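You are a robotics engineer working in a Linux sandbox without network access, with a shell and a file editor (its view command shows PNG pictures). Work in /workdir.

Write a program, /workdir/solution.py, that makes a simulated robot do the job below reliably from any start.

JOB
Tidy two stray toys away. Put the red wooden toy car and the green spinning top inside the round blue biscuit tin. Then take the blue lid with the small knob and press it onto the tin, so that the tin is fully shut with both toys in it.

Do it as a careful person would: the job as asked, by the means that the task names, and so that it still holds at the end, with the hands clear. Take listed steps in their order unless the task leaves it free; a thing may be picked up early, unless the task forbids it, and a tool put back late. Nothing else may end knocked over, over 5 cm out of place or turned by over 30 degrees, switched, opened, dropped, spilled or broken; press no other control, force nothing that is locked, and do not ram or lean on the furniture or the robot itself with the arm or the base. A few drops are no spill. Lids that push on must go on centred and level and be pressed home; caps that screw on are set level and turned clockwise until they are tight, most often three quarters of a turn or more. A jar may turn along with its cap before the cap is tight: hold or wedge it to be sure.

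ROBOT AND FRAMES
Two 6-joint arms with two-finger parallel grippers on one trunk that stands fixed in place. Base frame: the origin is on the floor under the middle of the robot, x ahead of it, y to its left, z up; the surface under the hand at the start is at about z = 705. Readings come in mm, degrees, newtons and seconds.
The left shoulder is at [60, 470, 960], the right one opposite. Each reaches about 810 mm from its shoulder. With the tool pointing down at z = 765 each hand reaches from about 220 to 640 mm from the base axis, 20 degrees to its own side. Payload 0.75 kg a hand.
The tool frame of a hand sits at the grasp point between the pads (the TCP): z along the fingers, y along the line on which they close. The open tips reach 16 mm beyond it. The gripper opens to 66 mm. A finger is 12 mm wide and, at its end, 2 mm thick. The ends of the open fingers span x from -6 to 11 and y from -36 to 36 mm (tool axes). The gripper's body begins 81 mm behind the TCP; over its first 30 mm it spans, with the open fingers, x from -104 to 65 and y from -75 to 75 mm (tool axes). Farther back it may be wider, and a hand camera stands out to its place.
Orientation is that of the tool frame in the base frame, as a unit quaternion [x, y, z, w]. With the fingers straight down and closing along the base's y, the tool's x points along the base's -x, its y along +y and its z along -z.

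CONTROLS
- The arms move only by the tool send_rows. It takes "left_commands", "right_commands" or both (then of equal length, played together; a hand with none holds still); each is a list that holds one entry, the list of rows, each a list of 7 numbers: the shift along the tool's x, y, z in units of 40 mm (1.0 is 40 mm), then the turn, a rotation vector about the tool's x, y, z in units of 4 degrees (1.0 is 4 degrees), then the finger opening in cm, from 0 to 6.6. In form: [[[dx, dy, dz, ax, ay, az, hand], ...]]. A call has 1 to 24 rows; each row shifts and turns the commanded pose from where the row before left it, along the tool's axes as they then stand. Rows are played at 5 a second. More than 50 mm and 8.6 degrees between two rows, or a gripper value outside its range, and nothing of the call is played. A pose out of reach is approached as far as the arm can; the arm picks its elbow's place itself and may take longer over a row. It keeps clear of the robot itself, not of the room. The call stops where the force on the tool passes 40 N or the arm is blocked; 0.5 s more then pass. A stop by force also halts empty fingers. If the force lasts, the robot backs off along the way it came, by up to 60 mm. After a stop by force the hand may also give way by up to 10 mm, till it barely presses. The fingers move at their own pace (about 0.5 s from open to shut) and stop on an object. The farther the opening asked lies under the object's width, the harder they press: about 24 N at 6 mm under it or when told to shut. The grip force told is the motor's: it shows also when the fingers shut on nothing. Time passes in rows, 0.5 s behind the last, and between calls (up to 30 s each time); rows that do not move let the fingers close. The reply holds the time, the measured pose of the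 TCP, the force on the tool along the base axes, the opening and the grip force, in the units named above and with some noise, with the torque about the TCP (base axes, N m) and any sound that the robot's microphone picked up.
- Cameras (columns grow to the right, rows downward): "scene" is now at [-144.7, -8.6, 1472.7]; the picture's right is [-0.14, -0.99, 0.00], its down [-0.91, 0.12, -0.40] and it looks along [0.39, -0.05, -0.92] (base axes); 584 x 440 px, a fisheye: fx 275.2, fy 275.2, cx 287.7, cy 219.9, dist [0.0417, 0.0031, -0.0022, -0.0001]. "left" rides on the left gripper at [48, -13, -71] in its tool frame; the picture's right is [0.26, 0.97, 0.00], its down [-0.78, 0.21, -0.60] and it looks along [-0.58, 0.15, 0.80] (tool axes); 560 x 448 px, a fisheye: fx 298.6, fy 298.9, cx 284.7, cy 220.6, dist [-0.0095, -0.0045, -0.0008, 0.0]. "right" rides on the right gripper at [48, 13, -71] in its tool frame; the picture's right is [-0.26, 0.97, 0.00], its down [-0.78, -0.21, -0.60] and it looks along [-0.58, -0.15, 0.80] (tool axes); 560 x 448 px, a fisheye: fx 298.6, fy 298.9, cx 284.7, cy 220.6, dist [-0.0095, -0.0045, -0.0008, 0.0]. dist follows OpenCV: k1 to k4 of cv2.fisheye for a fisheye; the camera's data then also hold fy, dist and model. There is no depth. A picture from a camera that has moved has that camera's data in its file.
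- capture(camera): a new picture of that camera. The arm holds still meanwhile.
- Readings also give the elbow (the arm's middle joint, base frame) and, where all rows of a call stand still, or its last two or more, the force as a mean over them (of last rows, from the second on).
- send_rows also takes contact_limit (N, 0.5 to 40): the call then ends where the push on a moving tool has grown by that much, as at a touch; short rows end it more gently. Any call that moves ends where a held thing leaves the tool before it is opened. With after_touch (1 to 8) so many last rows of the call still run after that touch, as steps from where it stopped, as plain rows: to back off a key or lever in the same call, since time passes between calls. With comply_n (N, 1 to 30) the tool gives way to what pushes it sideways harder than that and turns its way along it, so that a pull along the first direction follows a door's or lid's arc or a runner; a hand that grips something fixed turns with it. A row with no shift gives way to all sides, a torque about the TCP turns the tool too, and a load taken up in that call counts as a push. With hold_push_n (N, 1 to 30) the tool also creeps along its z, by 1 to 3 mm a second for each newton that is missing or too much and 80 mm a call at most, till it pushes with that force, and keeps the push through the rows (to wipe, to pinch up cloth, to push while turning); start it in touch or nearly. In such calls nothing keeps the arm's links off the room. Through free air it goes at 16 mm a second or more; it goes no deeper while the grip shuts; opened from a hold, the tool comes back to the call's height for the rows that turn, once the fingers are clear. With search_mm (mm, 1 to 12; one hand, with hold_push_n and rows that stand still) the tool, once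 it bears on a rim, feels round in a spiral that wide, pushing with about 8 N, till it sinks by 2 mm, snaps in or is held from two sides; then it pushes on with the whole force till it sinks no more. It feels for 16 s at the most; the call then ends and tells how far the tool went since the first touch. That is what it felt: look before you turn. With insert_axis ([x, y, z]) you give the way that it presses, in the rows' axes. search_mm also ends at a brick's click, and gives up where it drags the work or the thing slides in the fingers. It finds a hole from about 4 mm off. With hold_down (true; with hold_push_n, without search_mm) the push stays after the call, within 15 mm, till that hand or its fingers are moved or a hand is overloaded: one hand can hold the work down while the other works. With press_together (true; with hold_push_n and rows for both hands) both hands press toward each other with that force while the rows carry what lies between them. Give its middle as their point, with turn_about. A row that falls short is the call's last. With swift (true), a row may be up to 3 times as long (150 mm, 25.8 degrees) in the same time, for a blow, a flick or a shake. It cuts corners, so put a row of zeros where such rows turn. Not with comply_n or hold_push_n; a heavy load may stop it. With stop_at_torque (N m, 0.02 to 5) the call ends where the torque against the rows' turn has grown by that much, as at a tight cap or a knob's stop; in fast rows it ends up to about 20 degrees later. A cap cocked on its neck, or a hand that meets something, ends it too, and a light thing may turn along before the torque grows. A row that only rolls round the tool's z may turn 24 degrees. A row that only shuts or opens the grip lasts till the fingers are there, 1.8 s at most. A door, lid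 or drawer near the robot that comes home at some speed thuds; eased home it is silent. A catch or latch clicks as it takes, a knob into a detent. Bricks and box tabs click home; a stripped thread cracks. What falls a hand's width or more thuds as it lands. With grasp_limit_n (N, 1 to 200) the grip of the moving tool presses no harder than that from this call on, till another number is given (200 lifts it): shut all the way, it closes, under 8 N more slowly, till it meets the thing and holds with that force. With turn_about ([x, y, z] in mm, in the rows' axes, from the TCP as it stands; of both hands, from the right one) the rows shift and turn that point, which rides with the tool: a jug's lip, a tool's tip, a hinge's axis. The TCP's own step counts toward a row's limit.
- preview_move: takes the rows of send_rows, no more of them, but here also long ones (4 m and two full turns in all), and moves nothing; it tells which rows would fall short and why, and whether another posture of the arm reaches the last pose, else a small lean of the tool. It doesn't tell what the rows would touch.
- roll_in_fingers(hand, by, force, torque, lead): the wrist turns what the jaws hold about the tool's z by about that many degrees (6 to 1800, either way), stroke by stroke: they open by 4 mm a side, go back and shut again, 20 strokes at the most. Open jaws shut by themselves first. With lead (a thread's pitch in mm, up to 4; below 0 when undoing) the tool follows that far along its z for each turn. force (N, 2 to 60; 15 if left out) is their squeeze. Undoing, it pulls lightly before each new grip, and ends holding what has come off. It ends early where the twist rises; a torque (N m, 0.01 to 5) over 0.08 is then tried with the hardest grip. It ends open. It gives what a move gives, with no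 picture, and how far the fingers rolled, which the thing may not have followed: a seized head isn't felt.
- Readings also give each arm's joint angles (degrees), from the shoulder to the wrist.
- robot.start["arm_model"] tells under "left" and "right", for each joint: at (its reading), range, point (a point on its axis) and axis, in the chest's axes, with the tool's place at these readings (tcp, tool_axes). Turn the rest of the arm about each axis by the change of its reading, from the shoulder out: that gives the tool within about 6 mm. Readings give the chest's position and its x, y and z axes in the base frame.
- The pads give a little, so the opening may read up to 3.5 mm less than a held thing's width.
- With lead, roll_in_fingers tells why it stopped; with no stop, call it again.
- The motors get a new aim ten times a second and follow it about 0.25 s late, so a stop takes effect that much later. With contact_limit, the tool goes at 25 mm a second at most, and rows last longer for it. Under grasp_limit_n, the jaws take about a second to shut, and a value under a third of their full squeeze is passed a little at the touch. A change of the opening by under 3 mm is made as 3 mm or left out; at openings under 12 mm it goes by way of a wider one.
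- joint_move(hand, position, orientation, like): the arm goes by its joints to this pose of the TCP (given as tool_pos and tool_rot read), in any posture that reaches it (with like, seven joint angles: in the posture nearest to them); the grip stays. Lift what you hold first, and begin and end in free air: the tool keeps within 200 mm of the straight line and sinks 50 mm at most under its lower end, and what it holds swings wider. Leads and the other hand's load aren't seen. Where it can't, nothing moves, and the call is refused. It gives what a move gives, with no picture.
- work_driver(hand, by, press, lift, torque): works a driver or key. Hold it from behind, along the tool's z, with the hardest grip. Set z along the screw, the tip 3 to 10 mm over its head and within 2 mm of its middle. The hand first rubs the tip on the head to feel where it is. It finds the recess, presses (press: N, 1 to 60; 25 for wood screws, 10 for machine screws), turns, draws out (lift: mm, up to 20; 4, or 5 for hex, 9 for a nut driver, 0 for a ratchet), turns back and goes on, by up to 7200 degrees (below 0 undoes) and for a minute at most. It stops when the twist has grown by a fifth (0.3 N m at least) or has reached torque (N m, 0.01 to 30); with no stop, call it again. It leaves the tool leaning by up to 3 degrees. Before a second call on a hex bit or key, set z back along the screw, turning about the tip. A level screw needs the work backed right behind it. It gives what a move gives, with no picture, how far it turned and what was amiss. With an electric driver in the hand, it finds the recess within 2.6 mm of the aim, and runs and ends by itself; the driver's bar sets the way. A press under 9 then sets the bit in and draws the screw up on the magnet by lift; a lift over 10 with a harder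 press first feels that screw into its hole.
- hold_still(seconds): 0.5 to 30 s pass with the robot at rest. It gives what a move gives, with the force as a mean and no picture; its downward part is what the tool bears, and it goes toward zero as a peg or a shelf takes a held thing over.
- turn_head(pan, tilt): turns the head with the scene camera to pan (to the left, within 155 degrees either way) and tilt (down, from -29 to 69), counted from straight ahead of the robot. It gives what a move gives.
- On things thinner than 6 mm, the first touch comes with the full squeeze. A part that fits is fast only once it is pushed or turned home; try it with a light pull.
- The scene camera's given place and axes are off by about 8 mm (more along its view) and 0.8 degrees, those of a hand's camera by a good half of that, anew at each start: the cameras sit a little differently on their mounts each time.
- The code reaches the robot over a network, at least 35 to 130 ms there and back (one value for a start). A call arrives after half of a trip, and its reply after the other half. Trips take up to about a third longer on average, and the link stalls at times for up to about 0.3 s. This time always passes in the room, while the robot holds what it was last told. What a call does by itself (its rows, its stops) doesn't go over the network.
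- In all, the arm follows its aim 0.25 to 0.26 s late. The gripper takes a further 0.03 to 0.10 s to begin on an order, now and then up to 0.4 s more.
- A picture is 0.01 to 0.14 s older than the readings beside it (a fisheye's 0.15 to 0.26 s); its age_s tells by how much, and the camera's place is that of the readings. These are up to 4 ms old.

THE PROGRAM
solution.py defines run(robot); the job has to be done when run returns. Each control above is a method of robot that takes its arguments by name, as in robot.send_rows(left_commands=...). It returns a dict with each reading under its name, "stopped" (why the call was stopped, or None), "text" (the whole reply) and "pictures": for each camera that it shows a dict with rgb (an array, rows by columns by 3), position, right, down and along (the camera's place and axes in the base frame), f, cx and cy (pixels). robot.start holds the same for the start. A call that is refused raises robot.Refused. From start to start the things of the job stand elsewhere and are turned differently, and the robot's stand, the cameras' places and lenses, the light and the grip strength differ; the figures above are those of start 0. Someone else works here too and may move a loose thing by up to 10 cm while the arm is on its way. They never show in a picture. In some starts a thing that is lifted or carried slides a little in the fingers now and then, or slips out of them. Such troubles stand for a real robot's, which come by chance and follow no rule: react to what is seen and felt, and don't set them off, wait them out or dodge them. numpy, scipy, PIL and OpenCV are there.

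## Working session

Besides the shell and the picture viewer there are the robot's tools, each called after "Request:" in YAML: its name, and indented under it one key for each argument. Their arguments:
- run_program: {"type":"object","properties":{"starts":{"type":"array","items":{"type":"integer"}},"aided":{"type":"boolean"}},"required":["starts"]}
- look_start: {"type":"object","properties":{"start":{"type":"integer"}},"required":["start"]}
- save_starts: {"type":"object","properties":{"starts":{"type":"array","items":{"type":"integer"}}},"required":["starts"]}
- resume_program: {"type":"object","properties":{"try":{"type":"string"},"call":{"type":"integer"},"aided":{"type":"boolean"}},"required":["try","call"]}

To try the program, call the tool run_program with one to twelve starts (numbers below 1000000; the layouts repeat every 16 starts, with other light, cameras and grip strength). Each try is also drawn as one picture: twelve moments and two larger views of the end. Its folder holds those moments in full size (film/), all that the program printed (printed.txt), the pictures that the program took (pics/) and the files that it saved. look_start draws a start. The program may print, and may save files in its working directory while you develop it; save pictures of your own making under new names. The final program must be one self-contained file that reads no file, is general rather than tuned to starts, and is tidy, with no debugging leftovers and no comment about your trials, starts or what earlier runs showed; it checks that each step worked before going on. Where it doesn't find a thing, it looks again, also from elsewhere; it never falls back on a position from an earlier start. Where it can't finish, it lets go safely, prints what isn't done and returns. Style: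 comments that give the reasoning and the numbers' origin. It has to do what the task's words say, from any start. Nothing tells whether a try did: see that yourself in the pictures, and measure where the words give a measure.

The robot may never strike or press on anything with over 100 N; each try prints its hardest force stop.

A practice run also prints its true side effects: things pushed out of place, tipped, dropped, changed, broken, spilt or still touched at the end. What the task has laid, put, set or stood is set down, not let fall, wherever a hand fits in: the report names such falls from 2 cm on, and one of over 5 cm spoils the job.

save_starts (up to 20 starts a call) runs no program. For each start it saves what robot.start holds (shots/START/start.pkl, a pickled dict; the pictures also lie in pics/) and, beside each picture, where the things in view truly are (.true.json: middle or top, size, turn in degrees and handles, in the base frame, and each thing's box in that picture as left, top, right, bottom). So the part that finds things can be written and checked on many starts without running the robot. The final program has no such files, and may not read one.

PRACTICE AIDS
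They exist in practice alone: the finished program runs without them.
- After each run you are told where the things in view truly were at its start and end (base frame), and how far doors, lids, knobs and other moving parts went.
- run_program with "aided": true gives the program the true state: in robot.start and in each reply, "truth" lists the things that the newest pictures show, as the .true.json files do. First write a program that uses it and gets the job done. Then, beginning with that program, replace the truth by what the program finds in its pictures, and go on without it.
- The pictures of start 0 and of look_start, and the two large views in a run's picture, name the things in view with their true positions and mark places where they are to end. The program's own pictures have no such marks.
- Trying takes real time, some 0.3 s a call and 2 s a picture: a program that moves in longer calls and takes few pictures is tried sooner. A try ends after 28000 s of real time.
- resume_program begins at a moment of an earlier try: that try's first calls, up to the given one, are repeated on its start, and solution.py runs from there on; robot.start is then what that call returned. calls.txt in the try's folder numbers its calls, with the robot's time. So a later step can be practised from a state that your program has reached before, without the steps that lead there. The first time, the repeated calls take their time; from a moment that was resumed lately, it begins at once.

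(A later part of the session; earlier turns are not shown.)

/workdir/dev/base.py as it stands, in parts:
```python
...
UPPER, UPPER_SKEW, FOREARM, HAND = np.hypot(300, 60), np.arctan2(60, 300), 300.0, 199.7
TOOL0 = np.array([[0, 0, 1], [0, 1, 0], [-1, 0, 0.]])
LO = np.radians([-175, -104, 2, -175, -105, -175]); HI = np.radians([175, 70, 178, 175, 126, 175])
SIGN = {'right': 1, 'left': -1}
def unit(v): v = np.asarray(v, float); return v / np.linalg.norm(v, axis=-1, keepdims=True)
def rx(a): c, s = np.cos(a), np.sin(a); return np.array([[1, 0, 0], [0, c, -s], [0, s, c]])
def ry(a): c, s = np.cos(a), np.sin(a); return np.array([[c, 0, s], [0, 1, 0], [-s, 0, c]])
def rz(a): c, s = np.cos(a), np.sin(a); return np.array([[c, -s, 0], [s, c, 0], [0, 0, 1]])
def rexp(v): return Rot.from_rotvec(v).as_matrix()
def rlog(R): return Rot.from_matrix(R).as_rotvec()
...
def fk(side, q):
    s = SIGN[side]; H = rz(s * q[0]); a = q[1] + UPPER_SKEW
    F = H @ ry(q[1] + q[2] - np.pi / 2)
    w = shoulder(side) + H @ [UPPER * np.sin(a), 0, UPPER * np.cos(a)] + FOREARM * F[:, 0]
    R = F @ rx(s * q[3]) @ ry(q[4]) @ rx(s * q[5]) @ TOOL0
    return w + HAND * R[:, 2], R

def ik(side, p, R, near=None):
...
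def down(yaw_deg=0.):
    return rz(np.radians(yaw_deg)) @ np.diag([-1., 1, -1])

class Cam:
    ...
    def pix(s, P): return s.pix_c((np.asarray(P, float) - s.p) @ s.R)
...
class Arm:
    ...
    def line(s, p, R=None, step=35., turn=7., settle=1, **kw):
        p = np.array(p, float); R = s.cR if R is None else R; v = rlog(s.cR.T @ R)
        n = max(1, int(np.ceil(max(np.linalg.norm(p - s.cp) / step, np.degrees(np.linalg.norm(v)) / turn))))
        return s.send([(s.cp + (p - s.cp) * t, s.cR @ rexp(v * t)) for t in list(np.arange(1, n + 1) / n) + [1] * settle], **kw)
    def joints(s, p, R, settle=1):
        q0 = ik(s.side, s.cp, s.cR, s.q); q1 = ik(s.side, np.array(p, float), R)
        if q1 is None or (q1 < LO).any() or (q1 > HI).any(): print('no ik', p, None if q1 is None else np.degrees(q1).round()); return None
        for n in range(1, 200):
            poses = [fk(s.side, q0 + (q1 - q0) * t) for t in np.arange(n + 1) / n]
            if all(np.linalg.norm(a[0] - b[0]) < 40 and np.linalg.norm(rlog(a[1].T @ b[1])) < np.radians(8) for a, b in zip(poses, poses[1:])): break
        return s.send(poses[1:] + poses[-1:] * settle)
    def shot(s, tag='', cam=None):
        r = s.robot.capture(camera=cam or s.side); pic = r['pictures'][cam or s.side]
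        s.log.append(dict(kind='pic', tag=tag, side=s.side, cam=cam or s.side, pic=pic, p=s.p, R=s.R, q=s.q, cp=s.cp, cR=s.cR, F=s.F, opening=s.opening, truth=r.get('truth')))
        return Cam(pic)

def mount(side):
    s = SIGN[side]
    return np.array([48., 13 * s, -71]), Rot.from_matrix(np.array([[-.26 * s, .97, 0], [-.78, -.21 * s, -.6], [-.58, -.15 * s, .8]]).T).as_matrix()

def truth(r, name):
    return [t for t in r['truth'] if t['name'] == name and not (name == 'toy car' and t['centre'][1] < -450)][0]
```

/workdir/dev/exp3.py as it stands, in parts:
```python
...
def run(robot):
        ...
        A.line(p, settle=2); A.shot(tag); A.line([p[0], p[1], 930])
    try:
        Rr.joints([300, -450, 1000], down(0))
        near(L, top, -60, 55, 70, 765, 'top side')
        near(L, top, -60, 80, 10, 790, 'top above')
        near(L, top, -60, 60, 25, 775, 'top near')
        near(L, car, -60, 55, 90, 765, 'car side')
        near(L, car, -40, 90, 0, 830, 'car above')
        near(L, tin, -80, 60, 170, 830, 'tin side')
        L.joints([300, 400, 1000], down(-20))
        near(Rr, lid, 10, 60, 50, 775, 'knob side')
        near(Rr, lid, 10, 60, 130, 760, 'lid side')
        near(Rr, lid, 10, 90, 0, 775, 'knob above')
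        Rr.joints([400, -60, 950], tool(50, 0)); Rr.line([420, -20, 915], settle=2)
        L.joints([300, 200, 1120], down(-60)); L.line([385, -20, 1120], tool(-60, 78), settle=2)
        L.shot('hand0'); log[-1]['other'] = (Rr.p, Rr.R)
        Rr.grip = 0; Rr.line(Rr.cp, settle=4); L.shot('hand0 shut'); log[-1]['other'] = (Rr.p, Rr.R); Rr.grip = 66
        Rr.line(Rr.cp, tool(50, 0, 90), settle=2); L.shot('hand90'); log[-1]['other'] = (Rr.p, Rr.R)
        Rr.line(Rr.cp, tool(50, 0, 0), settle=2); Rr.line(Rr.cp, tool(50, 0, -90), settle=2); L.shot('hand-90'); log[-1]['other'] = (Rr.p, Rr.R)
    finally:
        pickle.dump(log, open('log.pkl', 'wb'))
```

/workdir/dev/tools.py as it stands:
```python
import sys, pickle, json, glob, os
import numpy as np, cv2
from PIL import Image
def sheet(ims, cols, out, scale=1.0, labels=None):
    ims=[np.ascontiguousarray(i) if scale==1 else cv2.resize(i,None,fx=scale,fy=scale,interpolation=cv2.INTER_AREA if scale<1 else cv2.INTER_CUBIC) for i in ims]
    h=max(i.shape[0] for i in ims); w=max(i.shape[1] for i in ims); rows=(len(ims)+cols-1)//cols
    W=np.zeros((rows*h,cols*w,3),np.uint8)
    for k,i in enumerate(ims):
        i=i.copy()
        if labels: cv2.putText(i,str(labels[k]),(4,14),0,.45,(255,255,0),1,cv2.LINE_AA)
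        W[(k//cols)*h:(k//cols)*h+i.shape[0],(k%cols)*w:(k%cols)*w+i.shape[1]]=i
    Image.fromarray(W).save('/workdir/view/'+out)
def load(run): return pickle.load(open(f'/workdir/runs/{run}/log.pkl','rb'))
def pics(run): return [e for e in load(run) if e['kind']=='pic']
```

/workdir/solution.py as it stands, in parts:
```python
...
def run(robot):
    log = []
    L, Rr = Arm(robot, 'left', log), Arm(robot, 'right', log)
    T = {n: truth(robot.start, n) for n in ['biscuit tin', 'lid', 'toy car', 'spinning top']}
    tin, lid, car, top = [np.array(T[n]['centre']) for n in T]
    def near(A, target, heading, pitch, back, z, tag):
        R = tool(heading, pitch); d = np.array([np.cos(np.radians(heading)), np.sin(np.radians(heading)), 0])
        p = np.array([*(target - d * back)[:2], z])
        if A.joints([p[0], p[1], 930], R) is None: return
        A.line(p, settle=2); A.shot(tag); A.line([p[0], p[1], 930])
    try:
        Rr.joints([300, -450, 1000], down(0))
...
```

View /workdir/view/a.png

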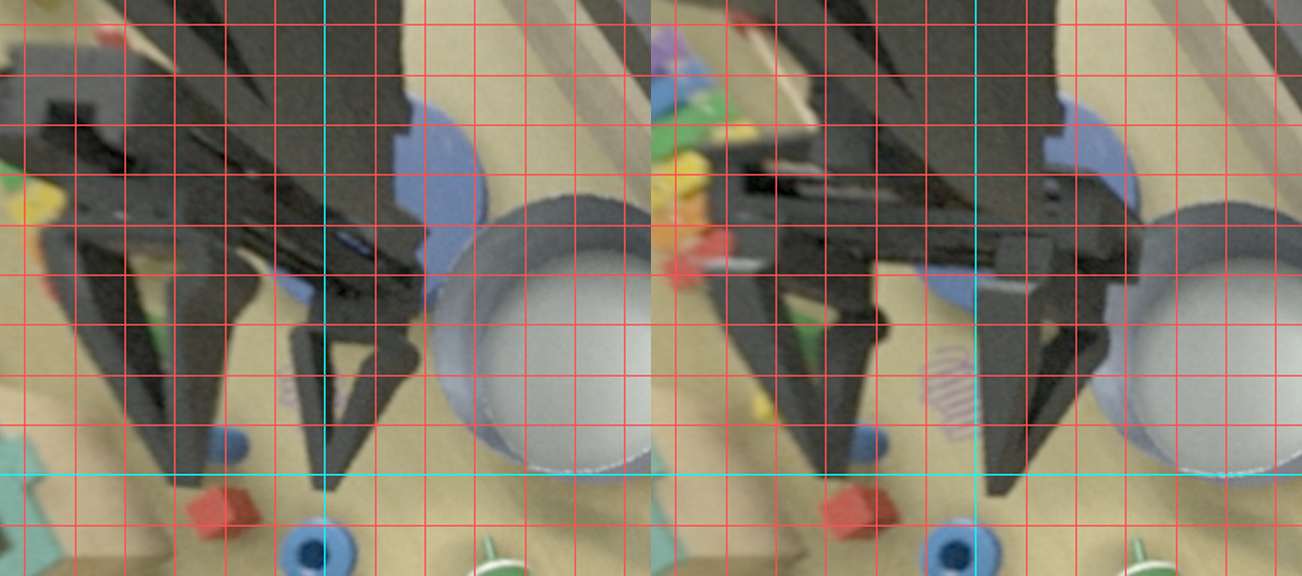

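```bash
cd /workdir
cat > dev/fit0.py <<'E'
import sys; sys.path.insert(0,'/workdir/dev')
from tools import *
from base import *
from scipy.optimize import least_squares
from scipy.ndimage import map_coordinates, gaussian_filter1d
def cyl(c, r, h, C, n=90):
    a=np.arange(n)*2*np.pi/n; N=np.stack([np.cos(a),np.sin(a),0*a],1); P=c+r*N
    front=((C-P)*N).sum(1)>0
    P=P+np.where(front,0,h)[:,None]*[0,0,1]
    return P,np.stack([-np.sin(a),np.cos(a),0*a],1),N,front
def edges(cam,feat,P,T,N,reach):
    u=cam.pix(P); t=unit(cam.pix(P+T*.1)-u); n=np.stack([t[:,1],-t[:,0]],1)
    n*=np.sign(((cam.pix(P+N*.1)-u)*n).sum(1))[:,None]
    s=np.arange(-reach-3,reach+3.01,.25)
    pr=0
    for o in (-1,0,1):
        X=u[:,None]+n[:,None]*s[:,None]+t[:,None]*o
        pr=pr+map_coordinates(feat,[X[...,1],X[...,0]],order=1,mode='nearest')/3
    g=gaussian_filter1d(pr,4,axis=1,order=1)*4
    k=np.argmax(g[:,12:-12],1)+12; i=np.arange(len(k))
    a,b,c=g[i,k-1],g[i,k],g[i,k+1]; d=s[k]+.25*np.clip(.5*(a-c)/(a-2*b+c-1e-9),-1,1)
    e=u+n*d[:,None]; H,W=feat.shape
    ok=(b>4)&(e[:,0]>3)&(e[:,0]<W-4)&(e[:,1]>3)&(e[:,1]<H-4)
    return e,n,ok
def yellow(rgb): f=rgb.astype(float); return (f[...,0]+f[...,1])/2-f[...,2]
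def fingers(rgbs):
    m=np.max([yellow(i) for i in rgbs],0); return cv2.dilate((cv2.blur(m,(3,3))<20).astype(np.uint8),np.ones((9,9)))>0
def campose(e,objs,mask,init=None,reaches=(30,30,20,10,5,3,2,2)):
    cam=Cam(e['pic']); p0,R0=cam.p.copy(),cam.R.copy(); f=yellow(cam.rgb); x=np.zeros(6) if init is None else init.copy()
    def put(x): Q=rexp(np.radians(x[:3])); cam.R=Q@R0; cam.p=e['p']+Q@(p0-e['p'])+x[3:]
    for reach in reaches:
        put(x); cs=[cyl(*o,cam.p) for o in objs]; P,T,N=[np.concatenate([c[i] for c in cs]) for i in range(3)]
        E,n,ok=edges(cam,f,P,T,N,reach); u=np.clip(cam.pix(P).round().astype(int),0,[559,447]); ok&=~mask[u[:,1],u[:,0]]
        def res(x): put(x); return np.r_[((cam.pix(P[ok])-E[ok])*n[ok]).sum(1),x[:3]/30,x[3:]/50]
        s=least_squares(res,x,loss='cauchy',f_scale=max(.3,reach/6)); x=s.x
    r=res(x)[:-6]; return x,cam,r,E[ok],P[ok]
if __name__=='__main__':
  for run in sys.argv[1:]:
    P=pics(run); out=[]; ims=[]
    for side in ['right','left']:
        Q=[e for e in P if e['side']==side and e['tag']=='cal']; mask=fingers([e['pic']['rgb'] for e in Q])
        tr={t['name']:t for e in P for t in e['truth']}
        objs=[(np.array([*tr['biscuit tin']['centre'][:2],705.]),97.5,85),(np.array([*tr['lid']['centre'][:2],705.]),101,14)]
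        for e in Q:
            x,cam,r,E,PP=campose(e,objs,mask)
            H=rz(SIGN[side]*e['q'][0])
            print(side[0],np.degrees(e['q']).round().astype(int),'rot(tool)',(e['R'].T@x[:3]).round(1),'rot(arm)',(H.T@x[:3]).round(1),'d(arm)',(H.T@x[3:]).round(1),len(r),np.median(abs(r)).round(2))
            out.append((e['side'],e['q'],e['p'],e['R'],cam.p,cam.R,e['cp'],e['cR'],len(r),np.median(abs(r))))
    pickle.dump(out,open(f'/workdir/dev/cal_{run}.pkl','wb'))
E
python3 dev/fit0.py 003_start2 003_start8
```

```text
r [35  7 86 12 85 30] rot(tool) [ 0.6 -2.7 -0.9] rot(arm) [-2.  -2.1  0.4] d(arm) [ 3.4  5.3 -1.3] 142 0.19
r [ 49   9  91  -2  70 106] rot(tool) [-1.6 -1.5 -1.3] rot(arm) [-2.1 -1.1  1. ] d(arm) [ 3.4 -1.5  4.4] 136 0.17
r [44  9 89  3 80 29] rot(tool) [ 0.7 -2.2 -0.8] rot(arm) [-1.7 -1.7  0.7] d(arm) [ 5.8  3.8 -1.5] 145 0.19
r [ 55  19  77  -7  82 106] rot(tool) [-1.6 -1.5 -1.2] rot(arm) [-2.  -0.9  1.3] d(arm) [ 5.  -1.3  4.5] 141 0.16
r [ 13  16 104  33  68 -85] rot(tool) [ 1.5  0.5 -1.3] rot(arm) [-0.9 -1.7  0.5] d(arm) [-5.8  4.5  1.5] 119 0.19
r [ 46  24  61  -7 101 -61] rot(tool) [ 0.6  1.2 -1. ] rot(arm) [-1.2  0.2  1.1] d(arm) [ 7.4 10.7 -1.7] 123 0.2
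r [46 18 86  1 78 42] rot(tool) [ 0.2 -2.5 -0.7] rot(arm) [-1.8 -1.7  0.7] d(arm) [ 5.6  1.8 -2.5] 125 0.25
r [ 27  13  95  14  72 -73] rot(tool) [ 0.5  1.1 -1.1] rot(arm) [-1.2 -0.4  1.1] d(arm) [0.9 7.6 1.9] 121 0.17
r [ 53   1 108 -16  62 -49] rot(tool) [-0.1  0.1 -2.1] rot(arm) [-0.4  0.7  2. ] d(arm) [ 7.3  4.6 -0.2] 117 0.24
r [  48    8   85   -8   75 -163] rot(tool) [-2.   0.3 -1.7] rot(arm) [-2.4  0.4  1.2] d(arm) [ 0.1  3.3 -1.9] 146 0.16
r [38 10 84 11 81 59] rot(tool) [-0.9 -3.6 -0.8] rot(arm) [-2.7 -2.6  0.1] d(arm) [ 1.   4.8 -3.4] 130 0.27
r [ 68   5  97 -22  69 150] rot(tool) [-2.3 -0.8 -1.2] rot(arm) [-2.5 -0.3  0.9] d(arm) [2.2 1.1 3.6] 147 0.24
r [36 33 56 13 97 92] rot(tool) [-1.2 -1.6 -1. ] rot(arm) [-1.5 -1.4  0.9] d(arm) [ 5.6 -2.   2.2] 129 0.16
r [ 66  -5 113 -20  65  34] rot(tool) [ 0.7 -2.3 -1.3] rot(arm) [-1.8 -1.3  1.5] d(arm) [ 5.6  5.4 -1.8] 160 0.2
r [41  1 95  8 75 60] rot(tool) [-1.4 -3.6 -1.3] rot(arm) [-2.6 -3.1  0.5] d(arm) [-3.2  3.7 -3. ] 135 0.31
r [ 58   2  91  -8  75 106] rot(tool) [-2.4 -2.4 -1. ] rot(arm) [-3.1 -1.6  0.7] d(arm) [0.9 3.1 0.6] 148 0.24
l [ 66  36  51  -8  87 -11] rot(tool) [-1.4  0.7 -1.7] rot(arm) [1.4 0.2 1.9] d(arm) [-8.4 -4.1  9.5] 158 0.18
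l [  82   16   97  -43   48 -151] rot(tool) [-0.2 -1.1 -2. ] rot(arm) [-1.2 -0.1  2. ] d(arm) [ 2.1  4.  15.8] 99 0.2
l [ 72  16  91 -16  55  39] rot(tool) [-2.  -0.4 -1.5] rot(arm) [1.2 0.3 2.2] d(arm) [-6.3 -9.5  6.1] 106 0.18
l [63 25 58 -1 88  8] rot(tool) [ 0.   0.6 -2.9] rot(arm) [-0.5  0.5  2.9] d(arm) [-7.   3.3  8.9] 82 0.09
l [ 43  39  51  20  87 -62] rot(tool) [ 0.4  1.1 -1.9] rot(arm) [0.7 1.5 1.5] d(arm) [-5.   8.1  9.1] 120 0.16
l [ 59  42  39   2  85 163] rot(tool) [-0.5 -3.  -0.6] rot(arm) [0.2 3.  0.6] d(arm) [10.3  2.5 10.3] 72 0.09
l [ 48  34  62  18  80 -19] rot(tool) [ 0.   0.8 -2.4] rot(arm) [-0.   1.5  2. ] d(arm) [-7.4  5.9  8.8] 143 0.14
l [53 31 68 16 66 87] rot(tool) [-0.6 -1.2 -1.8] rot(arm) [0.7 1.2 1.8] d(arm) [-2.3 -2.7  9.9] 120 0.12
l [57 33 60  5 79 -7] rot(tool) [-0.1  0.8 -2.5] rot(arm) [-0.2  1.   2.5] d(arm) [-7.1  3.1  9.3] 134 0.12
l [ 60  30  67  -2  73 -50] rot(tool) [-0.1  1.1 -1.6] rot(arm) [0.6 0.6 1.7] d(arm) [-7.4  2.8  9.9] 115 0.18
l [69 18 74 -5 71 81] rot(tool) [-1.3 -0.1 -1.8] rot(arm) [-0.2  1.1  2. ] d(arm) [-7.3 -3.7 20.5] 124 0.07
l [  42   40   54   22   81 -104] rot(tool) [ 1.   0.5 -2.2] rot(arm) [0.5 1.6 1.7] d(arm) [-3.3 10.   7.9] 130 0.14
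l [58 32 60  7 80 31] rot(tool) [-1.1  0.7 -1.7] rot(arm) [0.3 1.4 1.6] d(arm) [-3.6  0.1 10.1] 127 0.2
l [ 46  16  80  12  69 -87] rot(tool) [ 0.7  1.1 -1.7] rot(arm) [0.6 1.2 1.7] d(arm) [-10.3   9.   14.4] 88 0.16
r [40 13 75 12 88 36] rot(tool) [-1.8 -1.  -0.9] rot(arm) [ 0.8 -2.   0.6] d(arm) [9.3 9.1 2.5] 149 0.15
r [ 53  18  78  -2  74 109] rot(tool) [-3.2  0.4 -0.5] rot(arm) [-0.7 -3.1  0.4] d(arm) [ 0.3 11.8 -2.3] 141 0.24
r [48 18 76  3 83 32] rot(tool) [-1.9 -1.1 -0.8] rot(arm) [ 1.  -2.   0.7] d(arm) [8.1 8.3 0.4] 151 0.14
r [ 57  31  58  -7  89 108] rot(tool) [-1.   1.8 -1.9] rot(arm) [ 1.4 -1.3  2.1] d(arm) [8.2 3.5 0.2] 140 0.21
r [ 19  21  97  34  67 -78] rot(tool) [ 2.6 -1.6 -0.9] rot(arm) [ 0.3 -3.1 -0.8] d(arm) [0.4 3.4 4.3] 115 0.16
r [ 49  38  37  -7 112 -59] rot(tool) [ 0.8 -1.8 -2.1] rot(arm) [ 1.3 -1.4  2.1] d(arm) [ 7.  10.5 -2.6] 113 0.18
r [49 28 70  1 83 45] rot(tool) [-2.4 -1.3 -0.6] rot(arm) [ 0.7 -2.6  0.5] d(arm) [ 4.6  8.6 -0.9] 131 0.19
r [ 32  20  85  14  74 -68] rot(tool) [ 1.9 -1.5 -1. ] rot(arm) [ 0.5 -2.5  0.4] d(arm) [2.1 9.8 4.6] 111 0.17
r [ 56  11  97 -16  65 -46] rot(tool) [ 0.9 -2.8 -1.2] rot(arm) [ 1.4 -2.   2. ] d(arm) [ 2.2  9.3 -2.5] 108 0.21
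r [  51   18   71   -8   80 -160] rot(tool) [ 1.4  0.9 -1.6] rot(arm) [ 0.6 -1.1  2. ] d(arm) [4.9 8.1 0. ] 139 0.11
r [42 19 71 10 85 65] rot(tool) [-2.6 -1.3 -0.9] rot(arm) [-0.1 -3.   0.4] d(arm) [ 3.7 11.3  0. ] 128 0.29
r [ 69  16  83 -21  73 150] rot(tool) [-0.8  1.8 -0.8] rot(arm) [ 0.2 -1.6  1.4] d(arm) [ 4.2 11.3 -0.1] 150 0.19
r [ 68   5 101 -20  68  34] rot(tool) [-1.6 -1.9 -0.7] rot(arm) [ 0.4 -2.1  1.5] d(arm) [ 4.9 13.9 -2.4] 160 0.17
r [46 10 84  7 76 65] rot(tool) [-5.  -3.1 -1.5] rot(arm) [-1.  -6.   0.6] d(arm) [-13.8  16.   -4. ] 137 0.19
r [ 60  12  78  -8  78 108] rot(tool) [-2.6  0.5 -1. ] rot(arm) [-0.5 -2.5  1.3] d(arm) [ 2.7 13.5 -1.2] 149 0.28
r [ 57  29  64  -9  83 134] rot(tool) [-1.9  1.8 -0.7] rot(arm) [-0.1 -2.5  1.1] d(arm) [ 1.1  9.7 -1.6] 141 0.2
l [ 73  43  37 -16 102  46] rot(tool) [-2.4 -0.6  1.9] rot(arm) [ 1.9  1.9 -1.5] d(arm) [ -0.4   1.6 -13.8] 130 0.15
l [  78    8  109  -44   43 -152] rot(tool) [-0.7 -1.   2.1] rot(arm) [ 0.2  1.9 -1.4] d(arm) [  3.1   8.2 -11.8] 94 0.22
l [ 66   8 102 -14  51  34] rot(tool) [-1.7 -0.2  2.5] rot(arm) [ 2.3  0.9 -1.7] d(arm) [  1.4   3.7 -13.4] 115 0.2
l [58 15 72  0 84  3] rot(tool) [-1.2  1.3  1.3] rot(arm) [ 1.3  1.3 -1.1] d(arm) [-1.2 -1.6  0.1] 87 0.11
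l [ 38  33  61  20  86 -69] rot(tool) [0.3 0.2 2. ] rot(arm) [ 0.1 -0.3 -2. ] d(arm) [  4.4  -2.4 -11.7] 116 0.2
l [ 54  33  58   3  77 158] rot(tool) [-2.2 -2.8 -1. ] rot(arm) [-1.1  3.5  0.6] d(arm) [  7.6   2.9 -13.7] 66 0.1
l [ 64  44  34  -6  95 121] rot(tool) [-1.3  0.4  1.4] rot(arm) [-0.9  1.  -1.4] d(arm) [ -4.2   8.6 -12. ] 108 0.12
l [58 37 48  0 94 16] rot(tool) [-0.8  0.3  1.7] rot(arm) [ 0.7  0.5 -1.7] d(arm) [  0.1   5.7 -13.8] 129 0.15
l [ 83  36  53 -24  92  83] rot(tool) [-0.5 -0.1  2.2] rot(arm) [ 0.1  1.4 -1.8] d(arm) [-9.   8.3 -9.9] 105 0.1
l [ 42  29  71  19  78 -26] rot(tool) [-0.2  0.4  1.6] rot(arm) [ 0.5 -0.2 -1.6] d(arm) [  2.4   0.2 -12.7] 145 0.13
l [47 25 78 18 64 80] rot(tool) [-0.6 -0.6  1.9] rot(arm) [ 1.1  0.  -1.7] d(arm) [ -2.9  -0.8 -14.5] 109 0.13
l [ 87  50  50 -39  93  73] rot(tool) [-1.  -0.5  2.3] rot(arm) [ 0.4  2.1 -1.4] d(arm) [-7.3  9.9 -7.9] 98 0.17
l [ 52  28  72   5  74 -12] rot(tool) [-1.1  0.4  2.5] rot(arm) [ 1.4 -0.1 -2.4] d(arm) [  2.    2.1 -12.7] 146 0.23
l [66 41 34 -6 98 98] rot(tool) [-0.7  0.3  1.6] rot(arm) [-0.2  0.9 -1.6] d(arm) [ -5.1   8.4 -13. ] 124 0.14
```

```bash
cd /workdir; cat > dev/fit1.py <<'E'
from fit0 import *
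from scipy.sparse import lil_matrix
for run in ['003_start2','003_start8','004_start7']:
    P=pics(run); tr={t['name']:t for e in P for t in e['truth']}
    tin=np.array([*tr['biscuit tin']['centre'][:2],705.]); lid=np.array([*tr['lid']['centre'][:2],705.])
    g=np.array([97.5,97.5,85,101,14,0,0,0.]); X={}
    sel=[e for e in P if e['tag'] in('cal','knob side','lid side','knob above','tin side')]
    masks={s:fingers([e['pic']['rgb'] for e in P if e['side']==s and e['opening']>60]) for s in SIGN}
    for it in range(2):
        D=[]
        for i,e in enumerate(sel):
            objs=[(tin,g[0],g[2]),(lid,g[3],g[4])]
            x,cam,r,_,_=campose(e,objs,masks[e['side']],X.get(i),(30,30,20,10,5,3,2) if i not in X else (2,)); X[i]=x
            cs=[cyl(*o,cam.p,180) for o in objs]; Pp,T,N,fr=[np.concatenate([c[k] for c in cs]) for k in range(4)]
            E,n,ok=edges(cam,yellow(cam.rgb),Pp,T,N,2); u=np.clip(cam.pix(Pp).round().astype(int),0,[559,447]); ok&=~masks[e['side']][u[:,1],u[:,0]]
            D.append((cam,e,E[ok],n[ok],N[ok],fr[ok],(np.arange(360)>=180)[ok],Cam(e['pic'])))
        def res(z):
            g=z[:8]; out=[]
            for i,(cam,e,E,n,N,fr,isl,c0) in enumerate(D):
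                x=z[8+6*i:14+6*i]; Q=rexp(np.radians(x[:3])); cam.R=Q@c0.R; cam.p=e['p']+Q@(c0.p-e['p'])+x[3:]
                r=np.where(isl,g[3],np.where(fr,g[1],g[0])); h=np.where(fr,0,np.where(isl,g[4],g[2]))
                Pp=np.where(isl[:,None],lid+[g[6],g[7],0],tin)+r[:,None]*N+h[:,None]*[0,0,1]
                out.append(((cam.pix(Pp)-E)*n).sum(1)+g[5]); out.append(x/100)
            return np.concatenate(out+[[(g[3]-101)*100,g[6]*2,g[7]*2]])
        s=least_squares(res,np.r_[g,np.concatenate([X[i] for i in range(len(sel))])],loss='cauchy',f_scale=.3,max_nfev=12)
        g=s.x[:8]; X={i:s.x[8+6*i:14+6*i] for i in X}
        print(run,'tin rtop rbot h, lid r h, bias, dx dy',g.round(2),np.median(abs(s.fun)).round(3))
    res(s.x)
    pickle.dump([(d[1]['side'],d[1]['q'],d[1]['p'],d[1]['R'],d[0].p,d[0].R,d[1]['cp'],d[1]['cR'],d[6].sum(),(~d[6]).sum(),d[7].p,d[7].R) for d in D],open(f'/workdir/dev/cal_{run}.pkl','wb'))
E
cd dev; time python3 fit1.py
```

```text
003_start2 tin rtop rbot h, lid r h, bias, dx dy [98.31 97.63 83.84 99.5  13.53  0.28  0.29 -0.79] 0.107
003_start2 tin rtop rbot h, lid r h, bias, dx dy [ 9.820e+01  9.762e+01  8.366e+01  9.925e+01  1.333e+01  2.300e-01
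 -2.000e-02 -1.400e-01] 0.106
003_start8 tin rtop rbot h, lid r h, bias, dx dy [ 9.778e+01  9.698e+01  8.323e+01  9.868e+01  1.393e+01  6.600e-01
  5.000e-02 -3.200e-01] 0.109
003_start8 tin rtop rbot h, lid r h, bias, dx dy [ 9.753e+01  9.717e+01  8.307e+01  9.867e+01  1.346e+01  3.400e-01
 -4.000e-02  4.500e-01] 0.132
004_start7 tin rtop rbot h, lid r h, bias, dx dy [ 9.744e+01  9.758e+01  8.192e+01  1.010e+02  1.545e+01 -1.800e+00
  0.000e+00 -1.000e-02] 0.083
004_start7 tin rtop rbot h, lid r h, bias, dx dy [ 9.775e+01  9.781e+01  8.224e+01  1.010e+02  1.577e+01 -6.100e-01
  3.000e-02  0.000e+00] 0.182
real	0m34.331s
user	0m43.489s
sys	0m0.296s
```

```bash
cd /workdir/dev; cat > fit2.py <<'E'
from fit0 import *
def grav(side,q):
    # rough gravity torque per joint from point masses
    def U(q):
        p,R=fk(side,q); w=p-HAND*R[:,2]; a=q[1]+UPPER_SKEW; ez=960+UPPER*np.cos(a)
        return 9.81e-3*(0.8*(960+(ez-960)*.7)+0.8*(ez+w[2])/2+0.9*(w[2]+100*R[2,2]))
    return np.array([-(U(q+d)-U(q-d))/2e-4 for d in np.eye(6)*1e-4])
for run in ['003_start2','003_start8']:
  D=pickle.load(open(f'cal_{run}.pkl','rb'))
  for side in SIGN:
    d=[x for x in D if x[0]==side and (x[8]>40 and x[9]>60)]
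    qs=[ik(side,x[2],x[3]) for x in d]; G=[grav(side,q) for q in qs]; S=[np.tanh((ik(side,x[6],x[7])-q)/.001) for x,q in zip(d,qs)]
    for use in [(1,0,0),(1,1,0),(1,1,1)]:
        def res(z):
            out=[]
            for x,q,g,s in zip(d,qs,G,S):
                p,R=fk(side,q+np.radians(z[:6]+use[1]*z[12:18]*g+use[2]*z[18:24]*s))
                Rc=R@rexp(np.radians(z[9:12]))@x[3].T@x[11]; pc=p+R@(x[3].T@(x[10]-x[2])+z[6:9])
                er=rlog(Rc@x[5].T); tgt=x[4]+x[5]@unit([0,-.38,1])*350
                dp=pc+rexp(er)@(tgt-x[4])-tgt
                out+= [*(np.degrees(er)/.3),*(dp/.7)]
            return np.r_[out,z[:6]/3,z[6:9]/4,z[9:12]/.4,z[12:18]/1,z[18:24]/1]
        s=least_squares(res,np.zeros(24)); r=s.fun[:-24].reshape(-1,6)*[.3,.3,.3,.7,.7,.7]
        print(run,side,len(d),'off',s.x[:6].round(1),'mount',s.x[6:9].round(1),s.x[9:12].round(1),'comp',s.x[12:18].round(2) if use[1] else '', 'play',s.x[18:].round(2) if use[2] else '','rms',r.std(0).round(2))
    dq=np.degrees([ik(side,x[6],x[7])-q for x,q in zip(d,qs)])
    if side=='right': print(dq.round(2)[:8])
E
python3 fit2.py
```

```text
003_start2 right 16 off [ 0.2 -0.2  0.6 -1.  -1.1 -0.8] mount [-2.   2.2  1.2] [-0.4 -0.8 -0. ] comp  play  rms [0.27 0.33 0.13 0.37 0.4  0.37]
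003_start2 right 16 off [ 0.3 -0.3  0.5 -1.  -1.2 -0.7] mount [-2.   2.2  0.9] [-0.4 -0.8 -0. ] comp [ 0.    0.01  0.03 -0.16  0.43  0.  ] play  rms [0.26 0.32 0.11 0.37 0.44 0.28]
003_start2 right 16 off [ 0.3 -0.4 -0.  -1.  -1.2 -0.7] mount [-2.   2.2  1.1] [-0.4 -0.8 -0. ] comp [ 0.    0.03  0.16 -0.09  0.37  0.  ] play [-0.01 -0.01  0.02 -0.02 -0.01 -0.03] rms [0.26 0.32 0.12 0.36 0.4  0.31]
[[ 0.13 -0.91  0.18  0.18  0.08 -0.  ]
 [ 0.36  0.72  0.37 -0.11 -0.38  0.44]
 [-0.06  0.35 -0.19  0.07 -0.08 -0.35]
 [ 0.06  0.85 -0.82  0.08  0.42  0.18]
 [-0.23 -1.23  0.36 -0.09 -0.38 -0.12]
 [-0.09  0.51 -0.17 -0.1   0.12 -0.06]
 [-0.21 -1.37  0.04  0.26 -0.18 -0.12]
 [ 0.01 -1.04  0.12 -0.09 -0.42 -0.  ]]
003_start2 left 13 off [ 0.   0.3 -0.6 -0.6  1.1  2.2] mount [  3.6  -1.5 -12. ] [-0.   0.2 -0. ] comp  play  rms [0.19 0.24 0.15 0.3  0.35 0.47]
003_start2 left 13 off [ 0.  -0.  -0.1 -0.6  1.2  2.1] mount [  3.4  -1.3 -10.2] [-0.   0.2 -0. ] comp [-0.    0.02 -0.13  0.52  0.4   0.  ] play  rms [0.16 0.19 0.14 0.39 0.3  0.51]
003_start2 left 13 off [ 0.  -0.1 -0.  -0.6  1.2  2.1] mount [  3.5  -1.4 -10.1] [ 0.   0.2 -0. ] comp [ 0.    0.03 -0.16  0.71  0.58 -0.  ] play [-0.02 -0.03 -0.05 -0.05 -0.05 -0.02] rms [0.16 0.18 0.14 0.31 0.28 0.49]
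003_start8 right 16 off [ 0.2 -0.1  0.8  1.4 -2.5 -1.3] mount [-0.9 -0.  -1.8] [-0.3 -0.3 -0. ] comp  play  rms [0.38 0.42 0.13 0.69 0.48 1.02]
003_start8 right 16 off [ 0.2 -1.3 -1.1  1.3 -2.6 -1.3] mount [-1.   0.3 -0.7] [-0.3 -0.2 -0. ] comp [ 0.    0.12  0.56  0.38 -0.49  0.  ] play  rms [0.43 0.38 0.14 0.52 0.4  0.66]
003_start8 right 16 off [ 0.2 -1.2 -0.8  1.3 -2.6 -1.3] mount [-1.   0.3 -0.7] [-0.3 -0.3 -0. ] comp [ 0.    0.12  0.48  0.4  -0.41  0.  ] play [-0.02  0.03  0.03 -0.    0.03  0.02] rms [0.43 0.38 0.13 0.49 0.43 0.62]
[[ 0.01  0.8   0.32  0.12 -0.47  0.1 ]
 [ 0.07  0.9   0.05 -0.18 -0.03  0.25]
 [ 0.07  0.09 -0.18 -0.26  0.14 -0.17]
 [ 0.1   0.51 -0.1  -0.12 -0.11  0.19]
 [ 0.02 -1.73  0.47 -0.41 -0.72 -0.04]
 [ 0.31  0.81 -0.48 -0.56  0.37  0.23]
 [ 0.03 -1.92  0.82 -0.09 -0.67  0.52]
 [ 0.02 -1.32 -0.1  -0.34 -0.07  0.17]]
003_start8 left 11 off [-0.2 -0.2  0.5 -0.1  0.1 -2.1] mount [-3.7  3.7 12.8] [-0.3  0.2  0. ] comp  play  rms [0.24 0.53 0.09 0.35 0.29 0.43]
003_start8 left 11 off [-0.2 -0.1  0.4 -0.1  0.1 -2.1] mount [-3.7  3.7 12.6] [-0.3  0.2  0. ] comp [ 0.   -0.01  0.03 -0.01 -0.13  0.  ] play  rms [0.24 0.53 0.09 0.33 0.31 0.42]
003_start8 left 11 off [-0.2 -0.2  1.1 -0.1 -0.  -2.1] mount [-3.8  3.6 12.7] [-0.3  0.2  0. ] comp [-0.   -0.01 -0.14 -0.11 -0.16 -0.  ] play [ 0.02 -0.03 -0.04  0.09 -0.07  0.03] rms [0.23 0.52 0.09 0.34 0.27 0.4 ]
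```

```bash
cd /workdir
cat > dev/exp4.py <<'E'

def tool(heading, pitch, roll=0):
    return rz(np.radians(heading)) @ ry(np.radians(pitch)) @ rx(np.radians(roll)) @ TOOL0

def run(robot):
    log = []
    L, Rr = Arm(robot, 'left', log), Arm(robot, 'right', log)
    T = {n: truth(robot.start, n) for n in ['biscuit tin', 'lid', 'toy car', 'spinning top']}
    tin, lid, car, top = [np.array(T[n]['centre']) for n in T]
    rng = np.random.default_rng(2)
    def aim(A, target, R, dist, up=-.38):
        m, Rc = mount(A.side); return target - R @ Rc @ unit([0, up, 1]) * dist - R @ m
    def view(A, target, n, dist, tag, spread=14, zmin=900):
        k = 0
        while k < n:
            R = rexp([*rng.normal(0, np.radians(spread), 2), 0]) @ down(rng.uniform(-180, 180))
            p = aim(A, target, R, rng.uniform(*dist)); q = ik(A.side, p, R)
            if q is None or (q < LO + .2).any() or (q > HI - .2).any() or q[2] < .5 or q[4] < .4 or p[2] < zmin or p[0] < 180 or p[0] > 540 or p[1] < -450 or R[2, 2] > -.55: continue
            if tag != 'cal' and np.linalg.norm((p - 80 * R[:, 2] - tin)[:2]) < 220 and p[2] < 860: continue
            if p[2] < 900: A.joints([p[0], p[1], 900], R, settle=0); A.line(p, settle=2); A.shot(tag); A.line([p[0], p[1], 900], settle=0)
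            else: A.joints(p, R, settle=2); A.shot(tag)
            k += 1
    try:
        L.joints([300, 400, 1000], down(-20))
        view(Rr, (tin * .6 + lid * .4), 10, (300, 400), 'cal')
        Rr.joints([250, -330, 900], down(20))
        for g in (66, 50, 33, 18, 0): Rr.grip = g; Rr.line(Rr.cp, settle=4); Rr.shot('fing')
        Rr.grip = 66
        Rr.joints([300, -450, 1000], down(0))
        view(L, tin * .8 + lid * .2, 10, (330, 420), 'cal')
        L.joints([450, 420, 860], down(0))
        for g in (66, 50, 33, 18, 0): L.grip = g; L.line(L.cp, settle=4); L.shot('fing')
        L.grip = 66; L.line([450, 420, 920])
        view(L, car, 12, (190, 260), 'car', 35, 800)
        view(L, top, 10, (150, 200), 'top', 35, 785)
        L.joints([300, 400, 1100], down(-20))
        Rr.joints([420, -20, 1000], tool(50, 90)); Rr.line([420, -20, 930], tool(50, 0), settle=2)
        tgt = Rr.p - 55 * Rr.R[:, 2]
        R = tool(-45, 103); L.joints(aim(L, tgt, R, 290, -.45), R, settle=2)
        for roll in (0, 90, 0, -90, -170):
            Rr.line(Rr.cp, tool(50, 0, roll), settle=2); L.shot('hand'); log[-1]['other'] = (Rr.p, Rr.R)
    finally:
        pickle.dump(log, open('log.pkl', 'wb'))
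E
cat dev/base.py dev/exp4.py > solution.py
```

```text
(no output)
```

Request:
run_program:
  starts: [10]
  aided: true

```text
start 10: the program ran to its end; ended at 275 s after 171 calls; force stops 0; side effects: none; picture: runs/005_start10/film.png
truly, at the start (base frame, mm): toy car middle [367.0, 306.0, 736.0], turned -143.0 degrees; biscuit tin middle [330.0, -30.0, 747.0], turned -90.0 degrees; spinning top middle [553.0, 72.0, 728.0], turned 95.0 degrees; front wheels of the red toy car middle [338.0, 284.0, 721.0], turned to 0.0 degrees (shut 0.0, open 360.0); lid middle [400.0, -250.0, 722.0], turned -90.0 degrees; rear wheels of the red toy car middle [396.0, 328.0, 721.0], turned to 0.0 degrees (shut 0.0, open 360.0); blue cylinder block middle [608.0, -143.0, 724.0], turned -73.0 degrees; blue stacking ring middle [585.0, -20.0, 714.0], turned -90.0 degrees; red cube block middle [630.0, -90.0, 721.0], turned -90.0 degrees; green hexagon block middle [608.0, -249.0, 724.0], turned -39.0 degrees; yellow triangle block middle [635.0, -193.0, 724.0], turned -56.0 degrees
truly, at the end (base frame, mm): toy car middle [367.0, 306.0, 736.0], turned -143.0 degrees; biscuit tin middle [330.0, -30.0, 747.0], turned -90.0 degrees; spinning top middle [553.0, 72.0, 728.0], turned 95.0 degrees; lid middle [400.0, -250.0, 722.0], turned -90.0 degrees; green hexagon block middle [608.0, -249.0, 724.0], turned -39.0 degrees; blue cylinder block middle [608.0, -143.0, 724.0], turned -73.0 degrees; yellow triangle block middle [635.0, -193.0, 724.0], turned -56.0 degrees; rear wheels of the blue toy car middle [360.0, -488.0, 721.0], turned to 0.0 degrees (shut 0.0, open 360.0); glockenspiel mallet middle [512.0, -420.0, 713.0], turned -90.0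 degrees; red cube block middle [630.0, -90.0, 721.0], turned -90.0 degrees; middle birch drawer middle [381.0, -228.0, 591.0], slid to 0.0 (shut 0.0, open 304.0); toy car middle [360.0, -524.0, 736.0], turned -90.0 degrees; blue stacking ring middle [585.0, -20.0, 714.0], turned -90.0 degrees; toy glockenspiel middle [600.0, -420.0, 718.0], turned -90.0 degrees; rear wheels of the red toy car middle [396.0, 328.0, 721.0], turned to 0.0 degrees (shut 0.0, open 360.0); front wheels of the red toy car middle [338.0, 284.0, 721.0], turned to 0.0 degrees (shut 0.0, open 360.0)
truly, parts that move: front wheels of the red toy car turns from 0 (shut) to 360 (open) degrees: 0 at the start, 0 to 0 on the way, 0 at the end; rear wheels of the red toy car turns from 0 (shut) to 360 (open) degrees: 0 at the start, 0 to 0 on the way, 0 at the end; rear wheels of the blue toy car turns from 0 (shut) to 360 (open) degrees: 0 at the start, 0 to 0 on the way, 0 at the end; shape sorter lid turns from 0 (shut) to 115 (open) degrees: -0 at the start, -0 to -0 on the way, -0 at the end; middle birch drawer slides from 0 (shut) to 304 (open) mm: 0 at the start, 0 to 0 on the way, 0 at the end; front wheels of the blue toy car turns from 0 (shut) to 360 (open) degrees: 0 at the start, 0 to 0 on the way, 0 at the end; left birch drawer slides from 0 (shut) to 304 (open) mm: 0 at the start, 0 to 0 on the way, 0 at the end; top grey drawer slides from 0 (shut) to 296 (open) mm: 0 at the start, 0 to 0 on the way, 0 at the end
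no ik [420, -20, 1000] None
no ik [ 356.52255599 -260.54566045 1211.88121813] None
```

```bash
cd /workdir/dev; cat > calib.py <<'E'
from fit0 import *
def truecam(e,z,c0=None):
    c0=c0 or Cam(e['pic']); c=Cam(e['pic']); side=e['side']
    p0,R0=fk(side,e['q']); p1,R1=fk(side,e['q']+np.radians(z[:6])); Q=R1@R0.T
    p,R=e['p']+p1-p0,Q@e['R']
    c.p=p+R@(e['R'].T@(c0.p-e['p'])+z[6:9]); c.R=R@rexp(np.radians(z[9:12]))@e['R'].T@c0.R; c.tp,c.tR=p,R
    return c
def calibrate(run,side):
    P=pics(run); tr={t['name']:t for e in P for t in e['truth']}
    objs=[(np.array([*tr['biscuit tin']['centre'][:2],705.]),97.6,83.5),(np.array([*tr['lid']['centre'][:2],705.]),99.2,13.5)]
    sel=[e for e in P if e['tag']=='cal' and e['side']==side]; mask=fingers([e['pic']['rgb'] for e in sel])
    D=[]
    for e in sel:
        x,cam,r,E,PP=campose(e,objs,mask)
        T=np.array([np.cross([0,0,1],p-min((o[0] for o in objs),key=lambda c:abs(np.linalg.norm((p-c)[:2])-98))) for p in PP])
        t=unit(cam.pix(PP+T*.001)-cam.pix(PP)); D.append((e,PP,E,np.stack([t[:,1],-t[:,0]],1)))
    def res(z): return np.concatenate([((truecam(e,z).pix(PP)-E)*n).sum(1) for e,PP,E,n in D]+[z/[.5,.5,.7,3,3,3,8,8,8,.5,.5,.5]*.5])
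    s=least_squares(res,np.zeros(12)); s=least_squares(res,s.x,loss='cauchy',f_scale=.5)
    print(run,side,s.x.round(2),np.median(abs(s.fun)).round(2)); return s.x
if __name__=='__main__':
    Z={(r,s):calibrate(r,s) for r in ['003_start2','003_start8','005_start10'] for s in SIGN}
    pickle.dump(Z,open('Z.pkl','wb'))
E
python3 calib.py; python3 - <<'E'
from calib import *
Z=pickle.load(open('Z.pkl','rb')); z=Z['005_start10','left']; P=pics('005_start10')
out=[]
for tag,name,L in [('car','toy car',80),('top','spinning top',50)]:
    t=truth({'truth':[x for e in P for x in e['truth']]},name); R=rz(np.radians(t['yaw'])); o=np.array([*t['centre'][:2],705.])
    es=[e for e in P if e['tag']==tag]; vs=[R.T@(truecam(e,z).p-o) for e in es]
    print(tag,[v.round().tolist() for v in vs])
    for k in np.argsort([-abs(unit(v)[1]) for v in vs])[:3]:
        c=truecam(es[k],z); a,h=np.meshgrid(np.linspace(-L,L,480),np.linspace(L*1.1,-L*.2,312))
        y=20*np.sign(vs[k][1]) if tag=='car' else 0
        uv=c.pix(o+np.stack([a,0*a+y,h],-1)@R.T).astype(np.float32); im=cv2.remap(c.rgb,uv[...,0],uv[...,1],cv2.INTER_CUBIC)
        for g in range(-80,90,10):
            col=(0,255,255) if g==0 else (255,255,255); ov=im.copy()
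            cv2.line(ov,(int((g+L)/L*240),0),(int((g+L)/L*240),999),col,1); cv2.line(ov,(0,int((1.1*L-g)/L*240)),(999,int((1.1*L-g)/L*240)),col,1); im=cv2.addWeighted(im,.6,ov,.4,0)
        out.append(im)
sheet(out,3,'a.png')
E
```

```text
003_start2 right [ 0.22  0.44 -0.15 -0.92 -0.7  -0.94 -1.49  2.9   1.42 -0.31 -0.87 -0.03] 0.26
003_start2 left [ 0.06  0.29 -0.47 -0.7   0.94  2.15  4.58 -1.42 -9.37  0.02 -0.04 -0.09] 0.2
003_start8 right [  0.16   0.57   0.17   1.4   -2.19 -29.81 -12.63  20.31  -4.07  -0.32
  -0.32  28.44] 0.31
003_start8 left [-0.18 -0.04  0.29 -0.1   0.21  7.46 -2.14 11.05 12.93 -0.32  0.06  9.56] 0.21
005_start10 right [ -1.34  -0.05  -0.38   3.16   1.37 -31.35 -14.63  21.34  12.86  -0.39
   0.24  29.12] 0.36
005_start10 left [ 1.15  0.5  -0.69 -4.61  1.27 27.44 -4.46 28.82 -2.26 -0.09  0.06 32.32] 0.27
car [[89.0, 101.0, 183.0], [103.0, 52.0, 264.0], [-132.0, -112.0, 106.0], [-22.0, -81.0, 227.0], [51.0, -145.0, 172.0], [20.0, 99.0, 205.0], [-54.0, 74.0, 261.0], [110.0, 81.0, 240.0], [-13.0, 53.0, 257.0], [75.0, -36.0, 236.0], [-39.0, 109.0, 243.0], [111.0, 77.0, 187.0]]
top [[55.0, 43.0, 192.0], [25.0, 62.0, 166.0], [166.0, 33.0, 105.0], [17.0, 67.0, 185.0], [33.0, 42.0, 211.0], [153.0, 47.0, 115.0], [102.0, 48.0, 173.0], [96.0, 16.0, 146.0], [26.0, 86.0, 179.0], [75.0, 5.0, 165.0]]
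```

View /workdir/view/a.png

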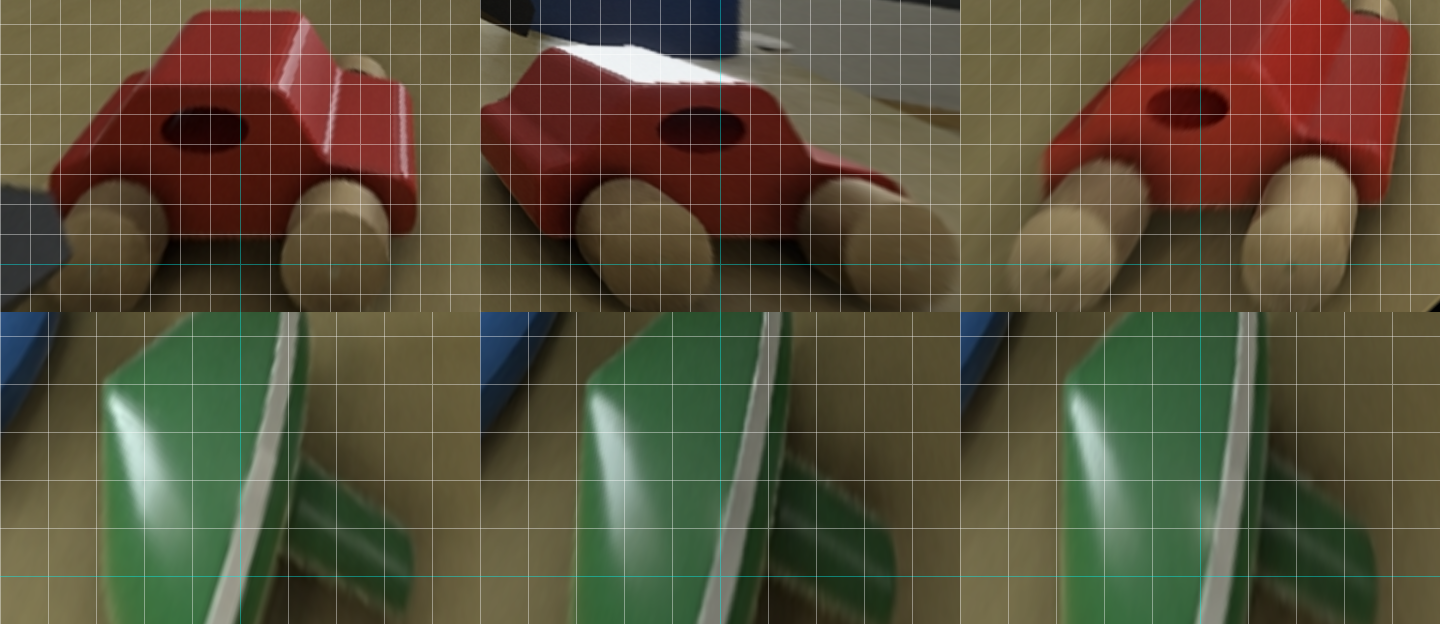

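```bash
cd /workdir/dev
python3 - <<'E'
from calib import *
P=[e for e in pics('005_start10') if e['tag']=='fing']
print([(e['side'],e['opening']) for e in P])
ims=[]
for k in (0,2,5,7):
    im=(255*(P[k]['pic']['rgb']/255.)**.6).astype(np.uint8)[100:448]; im=cv2.resize(im,None,fx=1.5,fy=1.5,interpolation=cv2.INTER_CUBIC); ov=im.copy()
    for g in range(0,560,50): cv2.line(ov,(int(g*1.5),0),(int(g*1.5),999),(0,255,255),1); cv2.putText(ov,str(g),(int(g*1.5)+2,10),0,.35,(255,0,0),1)
    for g in range(100,448,50): cv2.line(ov,(0,int((g-100)*1.5)),(999,int((g-100)*1.5)),(0,255,255),1); cv2.putText(ov,str(g),(2,int((g-100)*1.5)-2),0,.35,(255,0,0),1)
    ims.append(cv2.addWeighted(im,.5,ov,.5,0))
sheet(ims,2,'a.png')
E
```

```text
[('right', 65.9), ('right', 50.0), ('right', 33.0), ('right', 18.1), ('right', 0.0), ('left', 65.9), ('left', 50.0), ('left', 33.0), ('left', 18.1), ('left', 0.0)]
```

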